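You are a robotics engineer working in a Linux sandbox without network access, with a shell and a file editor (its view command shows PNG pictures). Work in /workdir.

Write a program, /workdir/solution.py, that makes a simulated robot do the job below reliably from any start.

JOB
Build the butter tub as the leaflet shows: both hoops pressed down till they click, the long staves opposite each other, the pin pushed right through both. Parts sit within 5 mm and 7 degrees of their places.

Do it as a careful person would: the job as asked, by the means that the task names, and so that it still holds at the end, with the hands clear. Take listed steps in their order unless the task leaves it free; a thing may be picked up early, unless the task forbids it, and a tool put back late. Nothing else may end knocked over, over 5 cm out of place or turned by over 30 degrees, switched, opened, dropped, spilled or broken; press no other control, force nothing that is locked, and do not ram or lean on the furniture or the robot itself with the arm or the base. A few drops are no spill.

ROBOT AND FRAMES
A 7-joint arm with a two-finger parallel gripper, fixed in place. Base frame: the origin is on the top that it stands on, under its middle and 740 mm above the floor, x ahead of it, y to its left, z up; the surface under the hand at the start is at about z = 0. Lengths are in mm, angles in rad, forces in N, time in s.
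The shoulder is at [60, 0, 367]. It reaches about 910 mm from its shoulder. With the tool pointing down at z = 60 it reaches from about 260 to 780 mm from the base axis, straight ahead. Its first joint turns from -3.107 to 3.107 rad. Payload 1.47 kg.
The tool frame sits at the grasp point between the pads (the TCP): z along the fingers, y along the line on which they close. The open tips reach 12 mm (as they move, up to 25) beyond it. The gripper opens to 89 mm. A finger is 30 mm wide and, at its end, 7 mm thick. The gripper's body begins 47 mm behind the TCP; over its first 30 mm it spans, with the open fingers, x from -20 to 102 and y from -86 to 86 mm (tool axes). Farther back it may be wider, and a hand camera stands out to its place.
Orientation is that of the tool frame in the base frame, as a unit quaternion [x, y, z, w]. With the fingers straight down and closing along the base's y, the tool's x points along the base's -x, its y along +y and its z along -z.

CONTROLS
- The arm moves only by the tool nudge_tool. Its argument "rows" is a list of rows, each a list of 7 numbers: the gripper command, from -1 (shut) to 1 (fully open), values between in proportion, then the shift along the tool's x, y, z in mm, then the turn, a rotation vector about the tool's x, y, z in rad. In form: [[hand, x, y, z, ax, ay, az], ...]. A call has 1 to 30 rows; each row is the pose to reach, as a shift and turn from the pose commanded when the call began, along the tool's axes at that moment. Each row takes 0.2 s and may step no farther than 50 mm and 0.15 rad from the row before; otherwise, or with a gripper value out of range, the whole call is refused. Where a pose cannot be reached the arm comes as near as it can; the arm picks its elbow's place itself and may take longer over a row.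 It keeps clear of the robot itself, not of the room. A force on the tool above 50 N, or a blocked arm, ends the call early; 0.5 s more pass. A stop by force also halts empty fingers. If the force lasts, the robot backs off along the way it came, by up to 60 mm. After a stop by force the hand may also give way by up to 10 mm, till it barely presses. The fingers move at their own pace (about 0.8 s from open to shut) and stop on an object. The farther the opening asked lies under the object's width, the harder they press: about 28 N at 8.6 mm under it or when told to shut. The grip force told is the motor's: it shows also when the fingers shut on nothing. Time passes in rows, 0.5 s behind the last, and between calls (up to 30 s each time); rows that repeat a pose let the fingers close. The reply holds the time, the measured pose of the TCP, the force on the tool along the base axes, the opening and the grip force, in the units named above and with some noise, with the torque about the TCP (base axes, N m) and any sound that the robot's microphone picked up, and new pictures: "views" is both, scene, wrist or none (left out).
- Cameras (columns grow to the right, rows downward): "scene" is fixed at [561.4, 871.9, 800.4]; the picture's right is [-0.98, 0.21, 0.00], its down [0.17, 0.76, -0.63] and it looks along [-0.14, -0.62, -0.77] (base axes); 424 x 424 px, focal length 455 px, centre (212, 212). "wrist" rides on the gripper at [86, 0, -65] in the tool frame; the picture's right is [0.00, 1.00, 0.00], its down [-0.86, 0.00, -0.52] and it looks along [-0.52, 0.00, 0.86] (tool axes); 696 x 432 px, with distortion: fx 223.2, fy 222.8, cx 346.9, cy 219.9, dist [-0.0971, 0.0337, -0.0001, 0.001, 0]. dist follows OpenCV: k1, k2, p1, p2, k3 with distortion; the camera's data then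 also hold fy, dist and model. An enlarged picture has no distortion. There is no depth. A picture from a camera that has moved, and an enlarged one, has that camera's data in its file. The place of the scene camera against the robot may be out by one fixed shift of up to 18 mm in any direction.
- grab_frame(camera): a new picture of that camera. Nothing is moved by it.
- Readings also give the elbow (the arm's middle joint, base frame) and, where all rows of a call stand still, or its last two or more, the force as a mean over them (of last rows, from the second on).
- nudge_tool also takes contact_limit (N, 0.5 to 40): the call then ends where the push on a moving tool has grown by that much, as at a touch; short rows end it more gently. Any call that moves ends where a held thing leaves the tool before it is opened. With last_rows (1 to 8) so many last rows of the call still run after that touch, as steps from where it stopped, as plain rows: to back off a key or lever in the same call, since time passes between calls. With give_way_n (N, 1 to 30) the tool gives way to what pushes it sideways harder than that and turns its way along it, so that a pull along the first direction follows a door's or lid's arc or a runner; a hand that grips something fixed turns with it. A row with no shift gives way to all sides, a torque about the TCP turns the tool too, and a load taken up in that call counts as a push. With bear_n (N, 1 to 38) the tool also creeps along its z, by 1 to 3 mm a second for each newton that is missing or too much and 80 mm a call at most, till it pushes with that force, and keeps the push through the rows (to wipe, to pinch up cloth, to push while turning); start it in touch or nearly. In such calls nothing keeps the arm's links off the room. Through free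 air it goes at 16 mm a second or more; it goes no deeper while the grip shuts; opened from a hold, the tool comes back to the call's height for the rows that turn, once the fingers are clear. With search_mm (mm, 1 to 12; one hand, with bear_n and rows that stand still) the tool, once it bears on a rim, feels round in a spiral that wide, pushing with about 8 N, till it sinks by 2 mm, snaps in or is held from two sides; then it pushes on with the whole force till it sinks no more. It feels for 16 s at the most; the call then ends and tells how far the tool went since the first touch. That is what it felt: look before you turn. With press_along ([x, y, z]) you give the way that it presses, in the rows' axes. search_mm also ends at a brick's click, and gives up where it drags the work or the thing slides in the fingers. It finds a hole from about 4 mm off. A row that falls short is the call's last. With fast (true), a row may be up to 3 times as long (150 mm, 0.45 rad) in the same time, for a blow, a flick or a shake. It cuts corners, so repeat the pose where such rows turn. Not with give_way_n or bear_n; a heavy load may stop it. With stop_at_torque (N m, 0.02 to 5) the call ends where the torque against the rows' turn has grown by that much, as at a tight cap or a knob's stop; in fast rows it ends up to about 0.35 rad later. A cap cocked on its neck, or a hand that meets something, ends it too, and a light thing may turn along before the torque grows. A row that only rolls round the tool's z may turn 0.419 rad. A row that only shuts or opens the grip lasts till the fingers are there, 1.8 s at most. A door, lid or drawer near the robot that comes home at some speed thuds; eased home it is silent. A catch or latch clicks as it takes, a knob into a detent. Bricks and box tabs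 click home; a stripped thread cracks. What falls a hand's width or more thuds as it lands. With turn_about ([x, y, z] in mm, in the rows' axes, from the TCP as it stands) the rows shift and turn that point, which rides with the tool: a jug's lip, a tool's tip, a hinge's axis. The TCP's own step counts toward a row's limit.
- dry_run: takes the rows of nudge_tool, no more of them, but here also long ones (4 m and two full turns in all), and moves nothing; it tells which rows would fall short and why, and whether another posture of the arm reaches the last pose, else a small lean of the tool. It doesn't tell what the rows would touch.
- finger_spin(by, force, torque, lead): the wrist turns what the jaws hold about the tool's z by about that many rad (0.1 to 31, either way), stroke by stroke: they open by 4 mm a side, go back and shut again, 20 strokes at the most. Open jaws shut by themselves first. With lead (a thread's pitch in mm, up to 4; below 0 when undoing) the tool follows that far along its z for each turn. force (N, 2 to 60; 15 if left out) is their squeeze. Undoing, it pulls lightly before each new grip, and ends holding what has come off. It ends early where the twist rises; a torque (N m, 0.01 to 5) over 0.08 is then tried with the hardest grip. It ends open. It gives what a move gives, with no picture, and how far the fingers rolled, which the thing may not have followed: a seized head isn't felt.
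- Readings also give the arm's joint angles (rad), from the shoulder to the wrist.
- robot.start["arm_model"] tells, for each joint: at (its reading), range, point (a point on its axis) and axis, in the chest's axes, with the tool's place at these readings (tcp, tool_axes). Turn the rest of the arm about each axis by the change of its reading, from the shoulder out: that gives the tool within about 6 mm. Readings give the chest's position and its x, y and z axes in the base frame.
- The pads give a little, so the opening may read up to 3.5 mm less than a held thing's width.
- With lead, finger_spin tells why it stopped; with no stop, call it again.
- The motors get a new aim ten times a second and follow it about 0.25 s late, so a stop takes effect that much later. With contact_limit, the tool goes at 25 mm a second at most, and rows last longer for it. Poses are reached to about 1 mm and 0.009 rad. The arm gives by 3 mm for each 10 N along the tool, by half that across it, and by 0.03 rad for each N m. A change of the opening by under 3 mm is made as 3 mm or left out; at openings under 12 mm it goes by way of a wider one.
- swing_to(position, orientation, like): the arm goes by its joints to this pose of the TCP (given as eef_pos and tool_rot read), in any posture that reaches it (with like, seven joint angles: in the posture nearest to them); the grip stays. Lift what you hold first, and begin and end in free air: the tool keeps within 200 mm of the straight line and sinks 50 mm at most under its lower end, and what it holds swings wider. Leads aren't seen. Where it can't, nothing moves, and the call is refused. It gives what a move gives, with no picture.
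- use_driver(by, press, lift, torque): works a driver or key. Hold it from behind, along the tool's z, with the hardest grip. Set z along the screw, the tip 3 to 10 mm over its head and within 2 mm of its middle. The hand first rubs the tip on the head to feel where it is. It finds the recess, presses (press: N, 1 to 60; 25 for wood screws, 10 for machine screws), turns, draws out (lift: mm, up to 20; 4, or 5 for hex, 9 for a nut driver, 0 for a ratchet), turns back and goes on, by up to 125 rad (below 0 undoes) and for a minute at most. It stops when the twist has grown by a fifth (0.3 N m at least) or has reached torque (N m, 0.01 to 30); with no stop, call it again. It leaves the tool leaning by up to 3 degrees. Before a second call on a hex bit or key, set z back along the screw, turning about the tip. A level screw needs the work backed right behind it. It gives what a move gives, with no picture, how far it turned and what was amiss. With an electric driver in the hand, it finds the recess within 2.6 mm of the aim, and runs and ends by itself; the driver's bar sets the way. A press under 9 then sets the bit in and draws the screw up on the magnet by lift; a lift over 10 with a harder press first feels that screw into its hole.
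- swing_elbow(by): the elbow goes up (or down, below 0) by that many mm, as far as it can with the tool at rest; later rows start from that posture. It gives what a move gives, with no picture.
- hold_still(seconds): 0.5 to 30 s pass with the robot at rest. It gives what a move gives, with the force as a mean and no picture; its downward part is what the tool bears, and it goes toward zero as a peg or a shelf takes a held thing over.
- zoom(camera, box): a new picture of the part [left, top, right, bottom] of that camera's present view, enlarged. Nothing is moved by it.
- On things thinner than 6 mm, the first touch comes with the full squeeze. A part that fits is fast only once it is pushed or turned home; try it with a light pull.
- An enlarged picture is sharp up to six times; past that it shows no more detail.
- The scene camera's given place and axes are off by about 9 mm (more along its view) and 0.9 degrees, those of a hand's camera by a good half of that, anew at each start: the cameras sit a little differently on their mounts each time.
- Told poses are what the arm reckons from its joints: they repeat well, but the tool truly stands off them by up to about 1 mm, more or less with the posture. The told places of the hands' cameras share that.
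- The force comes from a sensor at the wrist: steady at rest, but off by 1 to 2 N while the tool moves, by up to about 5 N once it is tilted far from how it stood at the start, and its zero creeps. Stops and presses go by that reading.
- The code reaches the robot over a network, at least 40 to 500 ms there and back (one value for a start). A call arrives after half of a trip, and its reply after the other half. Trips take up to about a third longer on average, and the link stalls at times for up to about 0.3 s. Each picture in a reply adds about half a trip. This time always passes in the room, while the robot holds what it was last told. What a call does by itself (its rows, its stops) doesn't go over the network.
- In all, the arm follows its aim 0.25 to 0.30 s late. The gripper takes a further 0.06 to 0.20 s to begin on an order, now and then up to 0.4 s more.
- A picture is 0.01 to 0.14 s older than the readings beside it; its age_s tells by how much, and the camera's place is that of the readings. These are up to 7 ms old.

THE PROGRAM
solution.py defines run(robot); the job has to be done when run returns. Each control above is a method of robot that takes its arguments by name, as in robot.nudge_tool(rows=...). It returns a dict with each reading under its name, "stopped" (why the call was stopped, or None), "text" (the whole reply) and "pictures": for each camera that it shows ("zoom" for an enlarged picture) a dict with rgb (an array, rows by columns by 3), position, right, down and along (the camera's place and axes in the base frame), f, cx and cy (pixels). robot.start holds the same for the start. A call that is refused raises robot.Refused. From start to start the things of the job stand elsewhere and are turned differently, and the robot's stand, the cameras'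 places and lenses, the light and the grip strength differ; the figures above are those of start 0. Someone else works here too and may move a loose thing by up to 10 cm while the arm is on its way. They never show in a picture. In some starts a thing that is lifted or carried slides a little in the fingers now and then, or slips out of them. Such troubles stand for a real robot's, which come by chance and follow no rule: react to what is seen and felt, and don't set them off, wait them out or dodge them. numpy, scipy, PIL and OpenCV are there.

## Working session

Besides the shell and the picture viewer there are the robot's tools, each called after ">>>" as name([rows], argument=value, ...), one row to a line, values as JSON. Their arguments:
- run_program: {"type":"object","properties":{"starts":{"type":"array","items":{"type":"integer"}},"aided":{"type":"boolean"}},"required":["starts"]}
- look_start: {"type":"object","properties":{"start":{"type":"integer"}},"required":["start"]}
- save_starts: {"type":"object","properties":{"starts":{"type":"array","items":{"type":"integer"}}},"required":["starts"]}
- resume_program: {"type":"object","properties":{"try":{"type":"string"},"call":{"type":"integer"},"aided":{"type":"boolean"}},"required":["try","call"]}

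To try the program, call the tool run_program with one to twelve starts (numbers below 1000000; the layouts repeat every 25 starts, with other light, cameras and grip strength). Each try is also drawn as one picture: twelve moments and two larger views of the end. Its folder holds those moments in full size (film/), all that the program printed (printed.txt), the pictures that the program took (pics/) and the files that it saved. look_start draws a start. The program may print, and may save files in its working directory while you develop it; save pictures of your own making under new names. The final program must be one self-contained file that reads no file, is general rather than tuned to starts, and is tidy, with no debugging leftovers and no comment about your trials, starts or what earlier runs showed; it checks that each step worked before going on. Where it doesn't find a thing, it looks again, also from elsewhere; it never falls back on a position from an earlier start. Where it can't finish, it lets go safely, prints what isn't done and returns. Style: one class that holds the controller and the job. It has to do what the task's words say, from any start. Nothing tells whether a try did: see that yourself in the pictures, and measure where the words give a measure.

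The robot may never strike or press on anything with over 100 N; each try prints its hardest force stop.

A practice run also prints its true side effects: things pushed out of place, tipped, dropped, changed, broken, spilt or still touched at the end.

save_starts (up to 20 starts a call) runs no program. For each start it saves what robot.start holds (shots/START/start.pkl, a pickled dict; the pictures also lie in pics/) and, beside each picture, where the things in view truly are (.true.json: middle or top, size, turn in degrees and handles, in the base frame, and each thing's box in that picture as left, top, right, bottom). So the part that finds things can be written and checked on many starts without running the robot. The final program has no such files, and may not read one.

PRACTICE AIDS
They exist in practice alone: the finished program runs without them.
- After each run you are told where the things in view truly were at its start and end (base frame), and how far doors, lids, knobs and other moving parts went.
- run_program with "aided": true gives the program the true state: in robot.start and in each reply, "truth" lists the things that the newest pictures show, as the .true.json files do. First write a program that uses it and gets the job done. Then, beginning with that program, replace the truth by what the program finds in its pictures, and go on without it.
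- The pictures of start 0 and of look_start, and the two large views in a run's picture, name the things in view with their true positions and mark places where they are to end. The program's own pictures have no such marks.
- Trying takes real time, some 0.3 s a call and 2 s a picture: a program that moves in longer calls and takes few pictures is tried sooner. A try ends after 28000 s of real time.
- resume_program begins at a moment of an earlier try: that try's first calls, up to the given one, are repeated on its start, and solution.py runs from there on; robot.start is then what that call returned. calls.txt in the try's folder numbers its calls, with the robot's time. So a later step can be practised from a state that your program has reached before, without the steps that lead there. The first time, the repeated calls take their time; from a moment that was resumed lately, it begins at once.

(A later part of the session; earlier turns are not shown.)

```bash
cd /workdir; cat dev/src/e_eyes.py
```

```text
    # ------------------------------------------------------------ seeing

    def start_camera(self, picture):
        self.lens = picture
        told = np.eye(4)
        told[:3] = np.c_[picture["right"], picture["down"], picture["along"], picture["position"]]
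        self.camera = inv(self.tool) @ told
        self.mount = inv(moved_to(told, place(self.tool))) @ told

    def look(self, thing=None, margin=15.0):
        """A picture from the hand: all that it sees, or the thing with a margin round it."""
        size = np.array(self.lens["rgb"].shape[1::-1])
        box = np.r_[0, 0, size]
        if thing:
            points = apply(inv(self.tool @ self.camera) @ thing.pose, thing.edges[:, :3])
            depth = np.maximum(points[:, 2:], 20)
            square = np.minimum(((points[:, :2] / depth) ** 2).sum(1, keepdims=True), 3)
            bent = points[:, :2] * (1 + self.lens["dist"][0] * square + self.lens["dist"][1] * square ** 2)
            low, high = ((bent + m) * self.lens["f"] / depth + (self.lens["cx"], self.lens["cy"]) for m in (-margin, margin))
            box = np.r_[np.clip(low.min(0), 0, size - 60), np.clip(high.max(0), 60, size)]
        reply = self.robot.zoom(camera="wrist", box=box.astype(float).tolist())
        view = View(reply["pictures"]["zoom"], self.tool, self.mount)
        view.obstacles = [(make_hand(self.opening), self.tool)]
        view.obstacles += [(part, part.pose) for part in (self.plate, *self.known())]
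        self.note('look', view, reply, thing)
        return view

    def survey(self):
        """Finds the frame with the tub's bottom, checks the camera on it, and takes left and right from the stand."""
        self.frame.pose = self.bottom.pose = np.eye(4)
        base = assembly(self.frame, self.bottom)
        self.frame.pose = self.bottom.pose = self.tub = None
        self.move(at_height(self.tool, 320))
        for swing in (0, -0.9, 0.9, -1.7, 1.7):
            self.across(polar(self.back + swing, 350, 320))
            self.overviews = [self.look()]
            base.pose, merit = search(self.overviews[0], base, place(self.tool), 450)
            self.note('frame merit', merit)
            if merit > 0.2:
                break
        else:
            raise DeadEnd("the tub's bottom is nowhere to be seen")
        self.back, r = bearing(base.pose), max(radius(base.pose), 300)
        self.set_wrist(0)
        views = []
        for swing, z, roll in ((-0.7, 320, 0), (-0.2, 250, -1.9), (0, 190, -0.8), (0, 190, 0.8), (0.2, 250, 1.9), (0.7, 320, 0)):
            self.travel(polar(self.back + swing, r + 80 * abs(swing), z, roll), z)
            views.append(self.look(base, 20))
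            if z > 300:
                self.overviews.append(self.look())
        correction, pose = calibrate(views, base)
        self.note('mount', place(correction), rotation_vector(correction) * 1000)
        self.mount, self.camera = self.mount @ correction, self.camera @ correction
        for view in views + self.overviews:
            view.pose = view.pose @ correction
        self.frame.pose = pose
        self.bottom.pose, _ = refine(views, self.bottom, pose, (1, 1, 0, 0, 0, 0))
        self.stand.pose = np.eye(4)
        for stave, slot in zip(self.staves, SLOTS):
            stave.pose = slot @ shift(1, 0, 8)
        stocked = self.stocked_stand()
        for swing in (0, 0.7, -0.7, 1.3, -1.3, None):
            guess, merit = best(search(view, stocked, place(view.pose), 450) for view in self.overviews[-3:])
            self.note('guess stand', merit)
            if merit > 0.22 or swing is None:
                break
            self.travel(polar(self.back + swing, 330, 320, -QUARTER), 320)
            self.overviews.append(self.look())
        if guess is None:
            raise DeadEnd("the stave stand is nowhere to be seen")
        self.take_sides(guess)
        self.find_stand(guess)
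        self.take_sides(self.stand.pose)
        self.surveyed = True
        for thing in (self.lid, self.pin, self.rest, self.narrow, self.wide):
            self.find(thing)

    def take_sides(self, stand):
        """Turns the tub's frame so that the stand is on its left."""
        self.tub = min((self.bottom.pose @ turn(z=k * QUARTER) for k in range(4)), key=lambda tub: (inv(tub) @ stand)[0, 3])
        self.back = heading(self.tub) + QUARTER

    def stocked_stand(self):
        """The stand, taken as one thing with the staves that are in its slots."""
        return assembly(self.stand, *(stave for stave in self.staves if stave.pose is not None
                                      and norm((inv(self.stand.pose) @ stave.pose)[:3, 3] / (150, 75, 15), np.inf) < 1))

    def find_stand(self, guess):
        stocked = self.stocked_stand()
        stocked.pose, stocked.last_seen = None, guess
        self.find(stocked)
        stocked.put(stocked.pose)

    def look_over(self, spot, height):
        """Takes the empty hand to where it sees the spot well."""
        poses = [polar(bearing(spot), r, height, roll) for r in range(260, 660, 20) for roll in (-QUARTER, QUARTER)]
        pose = self.choose([(0.15 * gap(pose, spot) + abs(wrap(heading(pose) - heading(self.tool)))
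                             + 3 * self.by_leaflet(hand_corners(pose)), [pose], pose) for pose in poses])
        self.travel(at_height(pose, min(height, self.ceiling(pose))))

    def find(self, thing):
        """Looks for a thing where it was last seen, then all over the table."""
        if thing.pose is not None:
            if self.still_there(thing):
                return
            thing.lose()
        last = thing.last_seen
        if last is None:
            last, merit = best(search(view, thing, place(view.pose), 450) for view in self.overviews)
            self.note('guess', thing.name, merit)
            last = last if merit > 0.15 else None
        spots = [self.tub @ shift(x, y) for x in (-520, -260, 0, 220, 440) for y in (-150, 90)]
        spots.sort(key=lambda spot: -min(gap(spot, view.pose) for view in self.overviews) if last is None else gap(spot, last))
        find_at = self.find_resting if thing.last_seen is None or thing.members else self.find_fallen
        for spot in spots if last is None else [last, *spots]:
            thing.pose = find_at(thing, spot)
            if thing.pose is not None:
                return
        raise DeadEnd(f"the {thing.name} is nowhere to be seen")

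    def still_there(self, thing):
        if gap(self.tool, thing.pose) > 90:
            self.look_over(thing.pose, 200 + thing.pose[2, 3] / 2)
        pose, share = slide_fit([self.look(thing)], thing, thing.pose, 3)
        self.note('still', thing, pose, share)
        if share > 0.55:
            thing.pose = pose
        return share > 0.55

    def look_around(self, thing, margin, height):
        """Three pictures of the thing. The hand rolls between them, which takes its camera to different sides."""
        options = []
        for r in range(240, 680, 20):
            for roll in np.arange(12) * np.pi / 6:
                poses = [polar(bearing(thing.pose), r, height, roll + more) for more in (-1, 0, 1)]
                poses.sort(key=lambda pose: abs(wrap(heading(pose) - heading(self.tool))))
                off = gap(poses[0], thing.pose)
                cost = max(0.1 * off, 0.6 * off - 30) + abs(wrap(heading(poses[0]) - heading(self.tool)))
                options.append((cost + 3 * max(self.by_leaflet(hand_corners(pose)) for pose in poses), poses, poses))
        views = []
        for pose in self.choose(options):
            self.travel(at_height(pose, min(height, self.ceiling(pose))))
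            views.append(self.look(thing, margin))
        return views

    def find_resting(self, thing, spot):
        """The pose of a thing that stands as it was laid out, weighed against what it could be mistaken for."""
        height = 270 if thing.members else 200
        self.look_over(spot, height)
        self.overviews = [*self.overviews[-8:], self.look()]
        pose, merit = search(self.overviews[-1], thing, place(spot), 280)
        self.note('search', thing.name, merit)
        if merit < 0.17:
            return None
        twin = copy(thing)
        twin.pose = pose
        views = self.look_around(twin, 25, height)
        eye, rivals = place(views[0].pose), [pose @ turn(z=np.pi)] * bool(thing.members)
        for rest in thing.rests:
            point = eye + (place(pose) - eye) * (rest[2, 3] - eye[2]) / (pose[2, 3] - eye[2])
            rivals.append(moved_to(level(pose) @ rest, point))
        fits = [slide_fit(views, thing, rival, 4) for rival in rivals]
        pose, share = best(fits)
        self.note('confirm', thing.name, [round(float(f[1]), 2) for f in fits])
        if thing is self.wide or thing is self.narrow:
            if slide_fit(views, self.narrow if thing is self.wide else self.wide, pose, 4)[1] > share:
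                return None
        return pose if share > 0.5 else None

    def find_fallen(self, thing, spot):
        """The pose of a thing that may lie any way, and on other things."""
        pose, share = hunt(self.look_around(make_patch(at_height(spot, 20), 140), 10, 270), thing, place(spot), 250)
        self.note('hunt', thing.name, share)
        if share < 0.33:
            return None
        middle = pose @ shift(*(thing.low + thing.high) / 2)
        views = self.look_around(make_patch(middle, 0.6 * (thing.high - thing.low).max()), 5, 200 + middle[2, 3] / 2)
        pose, share = hunt(views, thing, place(middle), 100, [pose])
        self.note('closer', thing.name, share)
        if share < 0.45:
            return None
        if thing is self.pin:
            pose = level(pose) @ turn(y=-np.arcsin(pose[2, 0]))
        for rest in thing.rests:
            if norm(pose[2, :3] - rest[2, :3]) < 0.035 and abs(pose[2, 3] - rest[2, 3]) < 2.5:
                pose, _ = slide_fit(views, thing, at_height(level(pose), 0) @ shift(z=rest[2, 3]) @ moved_to(rest, np.zeros(3)), 1.5)
        self.note('fallen', thing, pose, share)
        return pose

    def review(self, group):
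        """Sees how the staves of a group stand after a mishap; tells whether the group is there at all."""
        views = self.look_around(group, 20, 250)
        if slide_fit(views, group, group.pose, 2)[1] < 0.3:
            return False
        for stave in group.members[1:]:
            pose, share = locate(views, stave, stave.pose, (2, 2, 1.5, 0.12, 0.12, 0.06))
            self.note('review', stave, pose, share)
            if share > 0.42:
                stave.pose = pose
            else:
                stave.lose()
        return True

    def track(self, thing):
        """Looks again at a thing that the hand is nearing."""
        view, spread, stocked = self.look(thing), 5, self.stocked_stand()
        if thing in stocked.members:
            pose, share = slide_fit([view], stocked, stocked.pose, 4)
            self.note('stand share', share)
            stocked.put(pose if share > 0.45 else stocked.pose)
            view.obstacles[2:], spread = [(part, part.pose) for part in self.known()], 1.5
        pose, share = slide_fit([view], thing, thing.pose, spread)
        self.note('track', thing, pose, share)
        if share < 0.35:
            raise Setback(f"the {thing.name} is no longer where it was")
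        thing.pose = pose

    def see_hold(self):
        """Sees how the held thing lies between the pads; tells whether it could be made out."""
        thing, pivot = self.holding, inv(self.held)
        view = self.look(thing, 25)
        steady = refine([view], thing, thing.pose, (0.5, 0.5, 0.5, 0.005, 0.008, 0.005), pivot)
        fits = [locate([view], thing, thing.pose, (thing.play, 0.5, 8, 0.01, 0.1, 0.01), pivot)]
        if steady[1] < 0.45:
            middle = apply(self.held, (thing.low + thing.high) / 2)
            for pitch in (0, 0.2, -0.2):
                sagged = self.tool @ shift(*middle + 12 * UP) @ turn(y=pitch) @ shift(*-middle) @ self.held
                fits.append(locate([view], thing, sagged, (5, 1, 5, 0.03, 0.08, 0.1), pivot))
        if max(steady[1], best(fits)[1]) < 0.45:
            fits.append(locate([view], thing, thing.pose, (8, 2, 8, 0.15, 0.3, 0.05), pivot))
        shifted = best(fits)
        slid = shifted[1] > steady[1] + (0.12 if thing is self.pin else 0.06)
        pose, share = shifted if slid else steady
        self.note('hold', thing, pose, share, steady[1], shifted[1])
        if share > 0.4 and (slid or thing is not self.pin):
            thing.pose, self.held = pose, inv(self.tool) @ pose
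        self.slid |= slid
        return share > 0.4

    def check_hold(self):
        if not self.see_hold():
            raise Setback(f"the {self.holding.name} does not lie in the hand as it should")

    def sight_tub(self):
        """How far the tub is off its known place as the arm now stands: the arm's errors vary with its posture."""
        tub = assembly(self.bottom, self.frame, *self.placed, *self.seated().values())
        pose, share = refine([self.look(tub, 5)], tub, tub.pose, (1, 1, 0, 0, 0, 0))
        self.note('tub', (inv(self.tub) @ pose)[:2, 3], share)
        return pose @ inv(tub.pose) if share > 0.4 else np.eye(4)

    def inspect(self, thing, spread=(2, 2, 1, 0.01, 0.01, 0.02)):
        """Checks that a thing just let go is where it was put."""
        pose, share = locate([self.look(thing)], thing, thing.pose, spread)
        self.note('inspect', thing, pose, share)
        if share < 0.45 or norm(place(pose) - place(thing.pose)) > 6:
            raise Setback(f"the {thing.name} did not stay where it was put")
        thing.pose = pose

    def seated(self):
        """The staves that stand in their places in the tub, by the place's number."""
        staves = {}
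        for k, (length, seat) in enumerate(SEATS if self.surveyed else ()):
            ends = np.array([0 * UP, length * UP])
            for stave in self.known():
                if stave in self.staves and stave.height == length and stave is not self.holding:
                    if (abs(apply(inv(self.tub @ seat) @ stave.pose, ends) - ends) < (3, 4.5, 4)).all() and (self.tub @ seat)[:3, 0] @ stave.pose[:3, 0] > 0.9:
                        staves[k] = stave
        return staves

    def free_spot(self, thing):
        """Bare table within easy reach, its x square to the arm, with room beside it for a hand that leans."""
        others = np.vstack([np.vstack([part.outline(), place(part.pose)]) for part in (self.plate, *self.known()) if part is not thing])
        low, tall = cKDTree(others[:, :2]), cKDTree(others[others[:, 2] > 45, :2])
        length, width = (95, 20) if thing is self.pin else (60, 45) if thing in self.staves else (60, 60)
        ground = rectangle(length, width, 0, 15)[:, :3]
        lane = stroke((-100, 0, 0), (300, 0, 0), 30)[:, :3]

        def cost(spot):
            x, y = (inv(self.tub) @ spot)[:2, 3]
            crowding = 2 * max(0, 30 - low.query(apply(spot, ground)[:, :2])[0].min())
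            crowding += max(0, 100 - tall.query(apply(spot, lane)[:, :2])[0].min()) + max(0, min(y - 50, 340 - x))
            crowding += 20 * sum(gap(old, spot) < 110 for old in self.failed_grips)
            return 3 * crowding + max(0, 350 - radius(spot), radius(spot) - 470) + 0.03 * np.hypot(x - 250, y)
        spots = [self.tub @ shift(x, y) for x in range(-460, 481, 20) for y in range(-260, 181, 20)]
        spot = min((shift(*place(spot)) @ turn(z=bearing(spot) - QUARTER) for spot in spots), key=cost)
        self.note('spot', (inv(self.tub) @ spot)[:2, 3], cost(spot), radius(spot))
        return spot
```

```bash
cd /workdir; cat dev/src/f_job.py
```

```text
    # ------------------------------------------------------------ handling

    def take(self, thing, grasp, opening, width=None):
        """Grips the thing at a tool pose given in its own frame, looking at it on the way down."""
        def target(back):
            tips = np.array([[x, y * (opening / 2 + 7), 25] for x in (15, -15) for y in (1, -1)])
            leant = within_reach(thing.pose @ grasp)
            sunk = min(1, apply(thing.pose @ grasp, tips)[:, 2].min()) - apply(leant, tips)[:, 2].min()
            return raised(leant, max(0, sunk)) @ shift(z=-back)
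        clear = 33 - thing.outline(inv(grasp))[:, 2].min()
        self.grip(opening)
        self.travel(target(clear + 55))
        self.track(thing)
        self.move(target(clear))
        self.track(thing)
        self.settle(target(clear))
        self.failed_grips.append(target(0))
        self.touch(target(0), step=8)
        if norm(place(self.tool) - place(target(0))) > 3:
            raise Setback(f"the fingers did not get down to the {thing.name}")
        self.grip(0)
        if self.opening < 4 or width and abs(self.opening - width) > 2:
            raise Setback(f"the fingers did not close on the {thing.name}")
        self.failed_grips.pop()
        # The pads square the thing up; only its place and pitch between them are its own.
        change = inv(self.tool) @ thing.pose @ grasp
        self.held = shift(change[0, 3], 0, change[2, 3]) @ turn(y=rotation_vector(change)[1]) @ inv(grasp)
        self.holding, self.slid, thing.last_seen = thing, False, None

    def failures(self, pose):
        """How often a grip has failed at about this pose of the tool."""
        return sum(norm(place(pose) - place(old)) < 14 and pose[:3, 2] @ old[:3, 2] > 0.8 for old in self.failed_grips)

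    def roomy(self, options, opening, wariness=0.5):
        """The options, made dearer where the first pose leans, takes the hand near other things or has failed before."""
        poses = [poses[0] for _, poses, _ in options]
        extras = [wariness * self.by_leaflet(hand_corners(pose, opening)) + 100 * (lean(pose) ** 2 + self.failures(pose))
                  for pose in poses] + self.crowding(poses, opening)
        return [(cost + extra, *rest) for (cost, *rest), extra in zip(options, extras)]

    def aim(self, goal):
        """The tool pose that puts the held thing at the goal."""
        return goal @ inv(self.held)

    def lift(self, by):
        self.move(raised(self.tool, 26), step=8)
        out = way(bearing(self.holding.pose))
        clear = next(d for d in range(0, 400, 5) if plate_gap(self.holding.outline() * (1, 1, 0) + d * out).min() > 12)
        if clear:
            self.move(shift(*clear * out) @ self.tool, step=15)
        self.move(raised(self.tool, by - 26))
        self.check_hold()

    def carry(self, tool, height):
        """Takes the held thing over to this pose of the tool, with its underside at the height on the way."""
        self.travel(tool, height + self.tool[2, 3] - self.holding.outline()[:, 2].min())
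        self.check_hold()

    def lower(self, goal, force=4.0, beyond=3.0):
        """Sets the held thing down; gives how far above the goal it came to rest."""
        self.touch(self.aim(raised(goal, -beyond)), force)
        return self.holding.pose[2, 3] - goal[2, 3]

    def seat(self, goal, allowance, beyond=3.0):
        """Lowers the held thing into its place. If it seems to stop short, it may only have slid in the fingers."""
        if self.lower(goal, 4, beyond) > allowance:
            self.note('first', self.holding.name, self.holding.pose[2, 3] - goal[2, 3])
            self.check_hold()
            if self.lower(goal, 5, beyond) > allowance:
                self.move(self.aim(raised(goal, 45)), step=10)
                raise Setback(f"the {self.holding.name} caught on the way down")

    def release(self, goal, margin=10.0, rise=70.0):
        thing, self.holding = self.holding, None
        thing.pose = goal
        self.grip(self.opening + margin)
        self.withdraw(rise)

    def put_down(self, goal):
        """Carries the held thing to a free place, turns it there as the goal asks and lets it go."""
        thing = self.holding
        size = norm(thing.outline(self.held), axis=1).max()
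        self.travel(at_height(straightened(self.aim(goal)), size + 30), 185 + self.tool[2, 3] - thing.outline()[:, 2].min())
        self.move(self.aim(raised(goal, 45)))
        self.move(self.aim(raised(goal, 12 if self.see_hold() else 40)))
        self.lower(goal, 2.5, 25)
        self.release(goal, 14)

    def set_aside(self):
        """Puts the held thing on the table, about the way up that it hangs."""
        thing = self.holding
        self.move(raised(self.tool, 12), step=6)
        self.move(raised(straightened(self.tool), 40))
        self.see_hold()
        hanging = max(thing.attitudes, key=lambda attitude: attitude[2, :3] @ thing.pose[2, :3])
        if hanging[2, :3] @ thing.pose[2, :3] < 0.85:
            hanging = turn(z=-heading(self.tool)) @ thing.pose
        spot = self.free_spot(thing)
        goals = [spot @ turn(z=a) @ thing.on_table(hanging) for a in (0, np.pi)]
        self.put_down(min(goals, key=lambda goal: self.strain(self.aim(goal), self.wrist())))

    def drag(self, thing, start, pull):
        """Slides a thing over the table under the shut fingertips, which meet it at this pose of the tool."""
        self.grip(0)
        self.travel(within_reach(start) @ shift(z=-60))
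        self.track(thing)
        self.touch(within_reach(start) @ shift(z=6), 3)
        if norm(place(self.tool) - place(start)) > 12:
            raise Setback(f"the fingertips did not get down to the {thing.name}")
        self.line(shift(*pull) @ self.tool, 6, bear_n=7, press_along=(-self.tool[2, :3]).tolist())
        self.note('drag', pull, self.reply['wrist_force'])
        self.withdraw(60)
        thing.pose = shift(*pull) @ thing.pose

    def drag_clear(self, thing, trouble):
        """Drags a hemmed-in thing into the open, if that is less trouble than a grip; tells whether it did."""
        points, others = thing.outline(), [part for part in self.known() if part is not thing]
        middle = shift(*points.mean(0))
        trouble += 150 * sum(gap(old, middle) < 80 for old in self.failed_grips)
        if trouble < 150 or points[:, 2].min() > 4 or points[:, 2].max() > 60:
            return False
        rims = cKDTree(np.vstack([part.outline() for part in others])[:, :2])

        def hindrance(pull):
            path = points + np.linspace(0.1, 1, 10)[:, None, None] * pull
            rubbed = sum(part.contains(apply(inv(part.pose), path + UP)).sum() for part in others)
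            room = min(rims.query(path[-1, :, :2])[0].min(), plate_gap(path[-1]).min() - 30)
            y = apply(inv(self.tub), path[-1])[:, 1]
            outside = max(0, y.max() - 200, -320 - y.min()) + self.by_leaflet(path[-1] + 50 * way(self.back))
            return rubbed + 4 * max(0, 25 - room) + 2 * outside + norm(pull) / 10
        pulls = sorted((length * way(a) for length in (30, 60, 100, 150) for a in np.arange(24) * np.pi / 12), key=hindrance)
        top = at_height(middle, points[norm(points - place(middle), axis=1) < 35, 2].max())
        starts = [top @ turn(z=roll) @ DOWN @ turn(*tilt) @ shift(z=-24.5) for roll in np.arange(8) * np.pi / 4
                  for tilt in ((0, 0), (0.35, 0), (-0.35, 0))]
        options = []
        for pull in pulls[:3]:
            ends = [raised(shift(*pull) @ start, 8) for start in starts]
            options += [(hindrance(pull) + crowding + DICE.uniform(0, 10), [start, end], (start, pull))
                        for start, end, crowding in zip(starts, ends, self.crowding(ends, 0))]
        options = self.roomy(options, 0, 3)
        if self.easiest(options)[0] > trouble:
            return False
        self.drag(thing, *self.choose(options))
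        self.failed_grips.clear()
        thing.lose()
        self.find(thing)
        return True

    # ------------------------------------------------------------ hoops

    def take_hoop(self, hoop):
        """Lifts the hoop by its wall; gives its goal, turned as suits the arm."""
        options = []
        for a, roll in product(np.radians(np.arange(0, 360, 30)), (QUARTER, -QUARTER)):
            grasp = shift(hoop.wall, 0, hoop.height + (9 if hoop is self.wide else 15)) @ turn(z=roll) @ DOWN
            pose = hoop.pose @ turn(z=heading(self.tub) + a - heading(hoop.pose))
            for b in (0, -0.8, 0.8):
                goal = self.tub @ turn(z=QUARTER + b) @ shift(z=hoop.seat)
                cost = 10 * abs(wrap(a - 1)) + 5 * abs(b) + 30 * max(0, -(inv(self.tub) @ goal @ grasp)[0, 0])
                options.append((cost, [pose @ grasp, goal @ grasp], (pose, grasp, goal)))
        hoop.pose, grasp, goal = self.choose(self.roomy(options, 36))
        self.take(hoop, grasp, 36, 6.1)
        self.held = inv(grasp)
        self.lift(90)
        return goal

    def clear_ring(self):
        """Takes away the narrow hoop where it has fallen among the staves, and sees how they stand then."""
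        self.take_hoop(self.narrow)
        self.set_aside()
        self.narrow.lose()
        self.recover()

    def set_hoop(self, hoop):
        self.find(hoop)
        if norm(place(hoop.pose) - place(self.tub) - hoop.seat * UP) < 5 and hoop.pose[2, 2] > 0.996:
            return self.placed.append(hoop)
        goal = self.take_hoop(hoop)
        top = 30 if hoop is self.wide else 154
        self.carry(self.aim(at_height(goal, top + 35)), 200)
        goal = self.sight_tub() @ goal
        self.settle(self.aim(at_height(goal, top + 6)), place(self.held))
        self.heard_click = False
        self.seat(goal, *((3, 1) if hoop is self.wide else (15, -9)))
        self.release(goal, 8)
        self.inspect(hoop, (2, 2, 1, 0.01, 0.01, 0))
        self.placed.append(hoop)

    def click_wide(self):
        """The pin, laid across the hoop, brings the fingertips' push to both its sides."""
        across = shift(15, 0, self.wide.seat + self.wide.height + 4)
        goal = self.fetch_pin(-15, [self.tub @ turn(z=a) @ across for a in (0.5, -0.5, 1.2)])
        self.carry(self.aim(raised(goal, 35)), 117)
        self.lay_pin(goal)
        self.grip(0)
        middle = self.pin.pose @ shift((inv(self.pin.pose) @ self.tub)[0, 3])
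        self.settle(moved_to(straightened(self.tool), place(middle) + 31.5 * UP))
        if not self.press():
            raise Setback("the wide hoop did not click")
        self.pin.pose, self.wide.pose = raised(self.pin.pose, -1.4), at_height(self.wide.pose, 12)
        self.clicked.append(self.wide)

    def click_narrow(self):
        """One finger presses on the near rim, the other on the pin, whose head lies on the far rim."""
        across = shift(0.8, 0, 121.3) @ turn(y=-0.021)
        goal = self.fetch_pin(0, [self.tub @ turn(z=a * QUARTER) @ across for a in (1, 0.5, 1.5, -0.5)])
        self.carry(self.aim(raised(goal, 65)), 178)
        goal = self.sight_tub() @ goal
        bar = goal @ inv(across)
        self.lay_pin(goal)
        self.note('pin on narrow', (inv(bar) @ self.pin.pose)[:3, 3])
        if not -1.7 < (inv(bar) @ self.pin.pose)[0, 3] < 3.5:
            raise Setback("the pin does not lie well across the hoop")
        options = []
        for side in (1, -1):
            finger = bar @ turn(z=0.366 * side) @ shift(-69.1, 0, 114.4) @ turn(z=-0.106 * side)
            for roll in (QUARTER, -QUARTER):
                pose = finger @ turn(y=-np.radians(7.3)) @ shift(47.9, 0, 12) @ turn(z=roll) @ DOWN
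                options.append((0, [pose], (pose, -finger[:3, 1])))
        pose, axis = self.choose(options)
        self.travel(raised(pose, 55), 200)
        self.grip(89)
        self.move(raised(pose, 12))
        self.settle(raised(pose, 4), (0, 0, 12))
        if not self.press(axis):
            raise Setback("the narrow hoop did not click")
        self.narrow.pose = at_height(self.narrow.pose, 93.5)
        self.clicked.append(self.narrow)

    # ------------------------------------------------------------ staves

    def top_grasps(self, stave):
        point = shift(0, 0, 94) if stave.height == 100 else shift(-1.5, 0, 125)
        return [point @ turn(z=roll) @ DOWN for roll in (QUARTER, -QUARTER)]

    def is_ready(self, stave):
        """Whether the stave stands so that it can be taken by its top."""
        return stave.pose[2, 2] > 0.85 and self.crowding([stave.pose @ grasp for grasp in self.top_grasps(stave)], 27).min() < 20

    def fill_ring(self):
        """Sets the next stave. One that has fallen is stood up first, as soon as there is room to take it."""
        seated = self.seated()
        spare = [stave for stave in self.staves if stave not in seated.values()]
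        ready = [stave for stave in spare if self.is_ready(stave)]
        seats = [(length, seat) for k, (length, seat) in enumerate(SEATS)
                 if k not in seated and any(stave.height == length for stave in ready)]
        for stave in spare:
            if stave not in ready:
                on_tub = gap(stave.pose @ shift(z=stave.height / 2), self.tub) < 130
                if on_tub or not seats or min(grasp[0] for grasp in self.side_grasps(stave)) < 45:
                    return self.stand_up(stave)
        # The staves are shared out so that each can go from its slot to its seat in one posture of the arm.
        # One that cannot is left till last, and goes by way of the table.
        staves = [stave for stave in ready if stave.height == seats[0][0]]
        goals = [self.tub @ seat for length, seat in seats if length == seats[0][0]][:len(staves)]
        efforts = np.array([[self.easiest(self.stave_options(stave, goal))[0] for stave in staves] for goal in goals])
        first = linear_sum_assignment(np.minimum(efforts, 160 - 2 * np.arange(len(goals))[:, None]))[1][0]
        if efforts[0, first] > 160 and staves[first] in self.stocked_stand().members:
            return self.stand_up(staves[first])
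        self.set_stave(staves[first], goals[0])

    def side_grasps(self, stave):
        """Ways to take a stave from its side: (cost, grasp, opening, the stave's attitude with that side up)."""
        grasps = []
        for around in np.arange(12) * np.pi / 6:
            lying = stave.on_table(turn(y=-QUARTER) @ turn(z=around))
            if (stave.pose @ inv(lying))[2, 2] > 0 or abs(stave.pose[2, 2]) > 0.7:
                end, side, top = stave.outline(lying).max(0)
                opening, options = 2 * side + 14, []
                for along in (25, 55, stave.height - 25):
                    for pitch in (0, -0.3, 0.3, -0.7, 0.7, -1.2, 1.2):
                        tips = shift(end - along, 0, max(0, top - 25) + 15 * abs(np.sin(pitch)))
                        for roll in (0, np.pi):
                            grasp = inv(lying) @ tips @ turn(y=pitch) @ shift(z=22) @ turn(z=roll) @ DOWN
                            cost = 60 * abs(np.sin(2 * around)) + 30 * abs(np.sin(around)) + 0.2 * abs(along - 55)
                            options.append((cost, [stave.pose @ grasp], grasp))
                grasps += [(cost, grasp, opening, lying) for cost, _, grasp in self.roomy(options, opening, 4)]
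        return grasps

    def stand_up(self, stave):
        """Stands a stave on bare table or, where the hand cannot take it for that, lays it there first."""
        self.find(stave)
        grasps = sorted(self.side_grasps(stave), key=lambda grasp: grasp[0])[:60]
        if self.drag_clear(stave, grasps[0][0]):
            return
        spot, options = self.free_spot(stave), []
        for cost, grasp, opening, lying in grasps:
            for more, goal in ((150, spot @ lying), (0, spot @ stave.on_table(turn(y=QUARTER) @ lying))):
                if lean(goal @ grasp) < 1.3 and (more or abs(lying[2, 0]) > 0.99 and grasp[2, 3] > 50):
                    cramped = self.crowding([raised(goal @ grasp, 1)], opening)[0] + 20 * lean(goal @ grasp)
                    options.append((cost + more + cramped, [stave.pose @ grasp, goal @ grasp], (grasp, opening, goal)))
        grasp, opening, goal = self.choose(options)
        self.note('rescue', np.degrees([lean(stave.pose @ grasp), lean(goal @ grasp)]), place(grasp), opening, 'upright', goal[2, 2])
        self.take(stave, grasp, opening)
        self.lift(60)
        self.put_down(goal)
        stave.lose()
        self.find(stave)

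    def stave_options(self, stave, goal):
        return [(100 * self.failures(stave.pose @ grasp), [stave.pose @ grasp, goal @ grasp], grasp)
                for grasp in self.top_grasps(stave)]

    def set_stave(self, stave, goal):
        grasp = self.choose(self.stave_options(stave, goal))
        by_plate = plate_gap(stave.outline()).min() < 35
        self.take(stave, grasp, 20 if by_plate else 27, 13.0 if stave.height == 100 else 10.0)
        self.lift(135)
        self.carry(self.aim(goal @ shift(12, 0, 165)), 185)
        if self.touch(self.aim(goal @ shift(12, 0, 36)), step=10):
            raise Setback("the stave met something on the way down")
        goal = self.sight_tub() @ goal
        self.check_hold()
        self.settle(self.aim(goal @ shift(5, 0, 32)), place(self.held))
        self.settle(self.aim(goal @ shift(-0.5, 0, 29)), place(self.held))
        proud = self.lower(goal, 5, 4)
        if proud > 1.5:
            self.note('first', proud, self.reply['wrist_force'])
            self.check_hold()
            proud = self.lower(goal, 10, 5)
        self.note('stave proud', proud, self.reply['wrist_force'])
        if proud > 12:
            raise Setback("the stave caught on the way down")
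        self.release(goal, 11, 215 - self.tool[2, 3])
        self.inspect(stave)
        if stave not in self.seated().values():
            raise Setback("the stave does not stand well in its place")

    # ------------------------------------------------------------ lid

    def draw_lid_nearer(self):
        """Slides a distant lid in under the fingertips, which rest on its top beside the cleats."""
        start = min((self.lid.pose @ shift(x, 0, 42) for x in (36, -36)), key=radius) @ turn(z=QUARTER) @ DOWN
        if abs(wrap(heading(start) - bearing(start))) > QUARTER:
            start = start @ turn(z=np.pi)
        self.choose([(0, [start], None)])
        self.drag(self.lid, start, way(bearing(start)) * (680 - radius(self.lid.pose)))
        self.find(self.lid)

    def set_lid(self):
        self.find(self.lid)
        if radius(self.lid.pose) > 705:
            self.draw_lid_nearer()
        options = []
        for along, roll, half_turn in product((0, 24, -24), (QUARTER, -QUARTER), (0, np.pi)):
            grasp = shift(0, along, 42) @ turn(z=roll) @ DOWN
            goal = self.tub @ shift(z=110) @ turn(z=half_turn)
            options.append((abs(along) / 3, [self.lid.pose @ grasp, goal @ grasp], (grasp, goal)))
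        grasp, goal = self.choose(self.roomy(options, 36))
        self.take(self.lid, grasp, 36, 13.9)
        self.lift(70)
        self.carry(self.aim(raised(goal, 75)), 194)
        goal = self.sight_tub() @ goal
        self.settle(self.aim(raised(goal, 48)), place(self.held))
        self.seat(goal, 3.5)
        self.release(goal, 16)
        self.inspect(self.lid)
        self.placed.append(self.lid)

    # ------------------------------------------------------------ pin

    def pin_options(self, alongs, goals, reaches=(0,)):
        """Ways to take the pin at one of these places along it, as deep as there is room, and bring it to a goal."""
        options = []
        for along in alongs:
            lowest = min((pose @ shift(along))[2, 3] for pose in (self.pin.pose, *goals))
            point = shift(along, 0, max(8 if along > 70 else 12, 26 - lowest))
            for k, roll in enumerate((0,) if along > 70 else (0, np.pi)):
                grasp = point @ turn(z=roll) @ DOWN
                options += [(8 * rank + 3 * k + 0.3 * abs(along - alongs[0]),
                             [self.pin.pose @ grasp] + [goal @ shift(out) @ grasp for out in reaches], (grasp, goal))
                            for rank, goal in enumerate(goals)]
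        return self.roomy(options, 26)

    def take_pin(self, options):
        grasp, goal = self.choose(options)
        self.take(self.pin, grasp, *((32, 16.3) if grasp[0, 3] > 70 else (22, 7.1)))
        self.lift(50 if self.pin.pose[2, 0] ** 2 < 0.05 else 130)
        return goal

    def park_pin(self):
        """Lays the pin on its rest or, where it is hard to bring from there to the tub, on the table."""
        self.find(self.pin)
        rest_is_handy = min(radius(self.tub), radius(self.rest.pose)) > 290 or radius(self.rest.pose) < 525
        rest_is_handy &= all(gap(old, self.rest.pose) > 110 for old in self.failed_grips)
        if rest_is_handy:
            ends = sorted((self.rest.pose @ turn(z=a) for a in (0, np.pi)), key=lambda end: -end[:3, 0] @ self.tub[:3, 0])
            goals = [end @ PIN_ON_REST for end in ends]
        else:
            goals = [self.free_spot(self.pin) @ PIN_ON_TABLE]
        alongs = 0, 25, -25, 80, -78
        self.drag_clear(self.pin, min(option[0] for option in self.pin_options(alongs, goals)))
        goal = self.take_pin(self.pin_options(alongs, goals))
        self.carry(self.aim(raised(goal, 50)), 178 if self.seated() else 117)
        if rest_is_handy:
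            on_rest = inv(self.rest.pose) @ goal
            self.track(self.rest)
            goal = self.rest.pose @ on_rest
        self.lay_pin(goal)

    def lay_pin(self, goal):
        self.settle(self.aim(raised(goal, 15)))
        self.lower(goal, 2, 8)
        self.release(goal, 12, 60)
        self.inspect(self.pin, (3, 3, 0, 0, 0, 0.03))

    def fetch_pin(self, along, *plan):
        """Takes the pin for the plan, by way of a better place if it fell or no one posture suits both ends."""
        self.find(self.pin)
        if self.pin.last_seen is not None or self.easiest(self.pin_options([along], *plan))[0] > 90:
            self.park_pin()
            self.find(self.pin)
        return self.take_pin(self.pin_options([along], *plan))

    def pin_line(self):
        """Where the pin belongs, from the holes of the long staves as they stand."""
        ears = sorted((stave for stave in self.staves if stave.height == 138), key=lambda ear: (inv(self.tub) @ ear.pose)[0, 3])
        if gap(self.tool, self.tub) > 90:
            self.look_over(self.tub, 240)
        view, holes = self.look(assembly(self.lid, *ears)), []
        for ear in ears:
            pose, share = locate([view], ear, ear.pose, (1, 2, 0, 0.005, 0.005, 0.02))
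            self.note('ear', ear, pose, share)
            holes.append(at_height(pose if share > 0.4 else ear.pose, 16) @ shift(z=HOLE_HEIGHT))
        left, right = map(place, holes)
        return shift(*(left + right) / 2) @ turn(z=np.arctan2(*(right - left)[1::-1])) @ shift(0.5)

    def set_pin(self):
        goal = self.fetch_pin(82, [self.pin_line()], (0, 175))
        self.carry(self.aim(goal @ shift(178)), 182)
        if self.slid:
            raise Setback("the pin has slid too far to be aimed")
        tip = apply(self.held, np.array([-94.5, 0, 0]))
        self.settle(self.aim(goal @ shift(166)), tip)
        for out in (135, 50, 0):
            if self.touch(self.aim(goal @ shift(out)), 4):
                break
        short = (inv(goal) @ self.pin.pose)[0, 3]
        self.note('pin short', short, self.reply['wrist_force'])
        if short > 4:
            self.move(self.aim(goal @ shift(178)), step=10)
            raise Setback("the pin caught on the way in")
        self.release(goal, 14)
        self.inspect(self.pin)
        self.placed.append(self.pin)

    # ------------------------------------------------------------ the job

    def recover(self):
        """Empties the hand, gets clear and sees how things stand now."""
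        if self.holding:
            self.set_aside()
        else:
            self.grip(max(self.opening + 12 * (self.hand < -0.99), 20))
            self.withdraw(50)
        self.rise(220)
        if radius(self.tool) < 270:
            self.line(shift(*way(bearing(self.tool)) * (290 - radius(self.tool))) @ self.tool)
        self.grip(89)
        if self.wrist():
            self.set_wrist(0)
        if not self.surveyed:
            return
        stocked = self.stocked_stand()
        if len(stocked.members) > 1 and not self.review(stocked):
            self.find_stand(stocked.pose)
        if self.seated() and self.narrow not in self.placed:
            self.review(assembly(self.bottom, *self.seated().values()))
        settled = [*self.seated().values(), *self.stocked_stand().members]
        for thing in sorted(self.parts, key=lambda part: -part.high[2]):
            if thing.pose is None or thing in self.staves and thing not in settled and self.narrow not in self.placed:
                self.find(thing)
        for thing in [thing for thing in self.placed if thing not in self.clicked]:
            was = thing.pose
            self.placed.remove(thing)
            self.find(thing)
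            if norm(place(thing.pose) - place(was)) < 5 and thing.pose[2, 2] > 0.996:
                self.placed.append(thing)

    def steps_left(self):
        """What is still to be done, in the leaflet's order."""
        pin_in_way, hoop_in_way = (thing.pose is not None and norm((thing.outline() - place(self.tub))[:, :2], axis=1).min() < 100
                                   for thing in (self.pin, self.narrow))
        ring_open = len(self.seated()) < 8 and self.narrow not in self.placed
        steps = [("find the parts", not self.surveyed, self.survey),
                 ("set the wide hoop", self.wide not in self.placed, lambda: self.set_hoop(self.wide)),
                 ("press the wide hoop home", self.wide not in self.clicked, self.click_wide),
                 ("take the pin off the wide hoop", pin_in_way and self.narrow not in self.placed, self.park_pin),
                 ("take the narrow hoop off the staves", ring_open and hoop_in_way, self.clear_ring),
                 ("set the staves", ring_open, self.fill_ring),
                 ("set the narrow hoop", self.narrow not in self.placed, lambda: self.set_hoop(self.narrow)),
                 ("press the narrow hoop home", self.narrow not in self.clicked, self.click_narrow),
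                 ("take the pin off the narrow hoop", pin_in_way and self.lid not in self.placed, self.park_pin),
                 ("set the lid", self.lid not in self.placed, self.set_lid),
                 ("push the pin through", self.pin not in self.placed, self.set_pin)]
        return [(words, step) for words, open_, step in steps if open_]

    def work(self):
        """Takes the steps one by one; after a setback, it goes on from how things then stand."""
        setbacks = 0
        for _ in range(80):
            if not self.steps_left():
                return
            try:
                if setbacks:
                    self.recover()
                self.steps_left()[0][1]()
                setbacks = 0
            except self.mishaps as mishap:
                print(f"Setback: {mishap}")
                setbacks += 1
                if setbacks > 7:
                    break
        raise DeadEnd("too many tries went wrong")

    def build(self):
        try:
            self.work()
        except DeadEnd as reason:
            print(f"Giving up: {reason}")
        if self.holding:
            with suppress(*self.mishaps):
                self.set_aside()
        with suppress(*self.mishaps):
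            if self.holding:
                self.touch(at_height(self.tool, 30))
                self.release(self.holding.pose)
            self.rise(300)
        left = [words for words, _ in self.steps_left()]
        print(f"Not done: {', '.join(left)}." if left else "The tub is built.")
```

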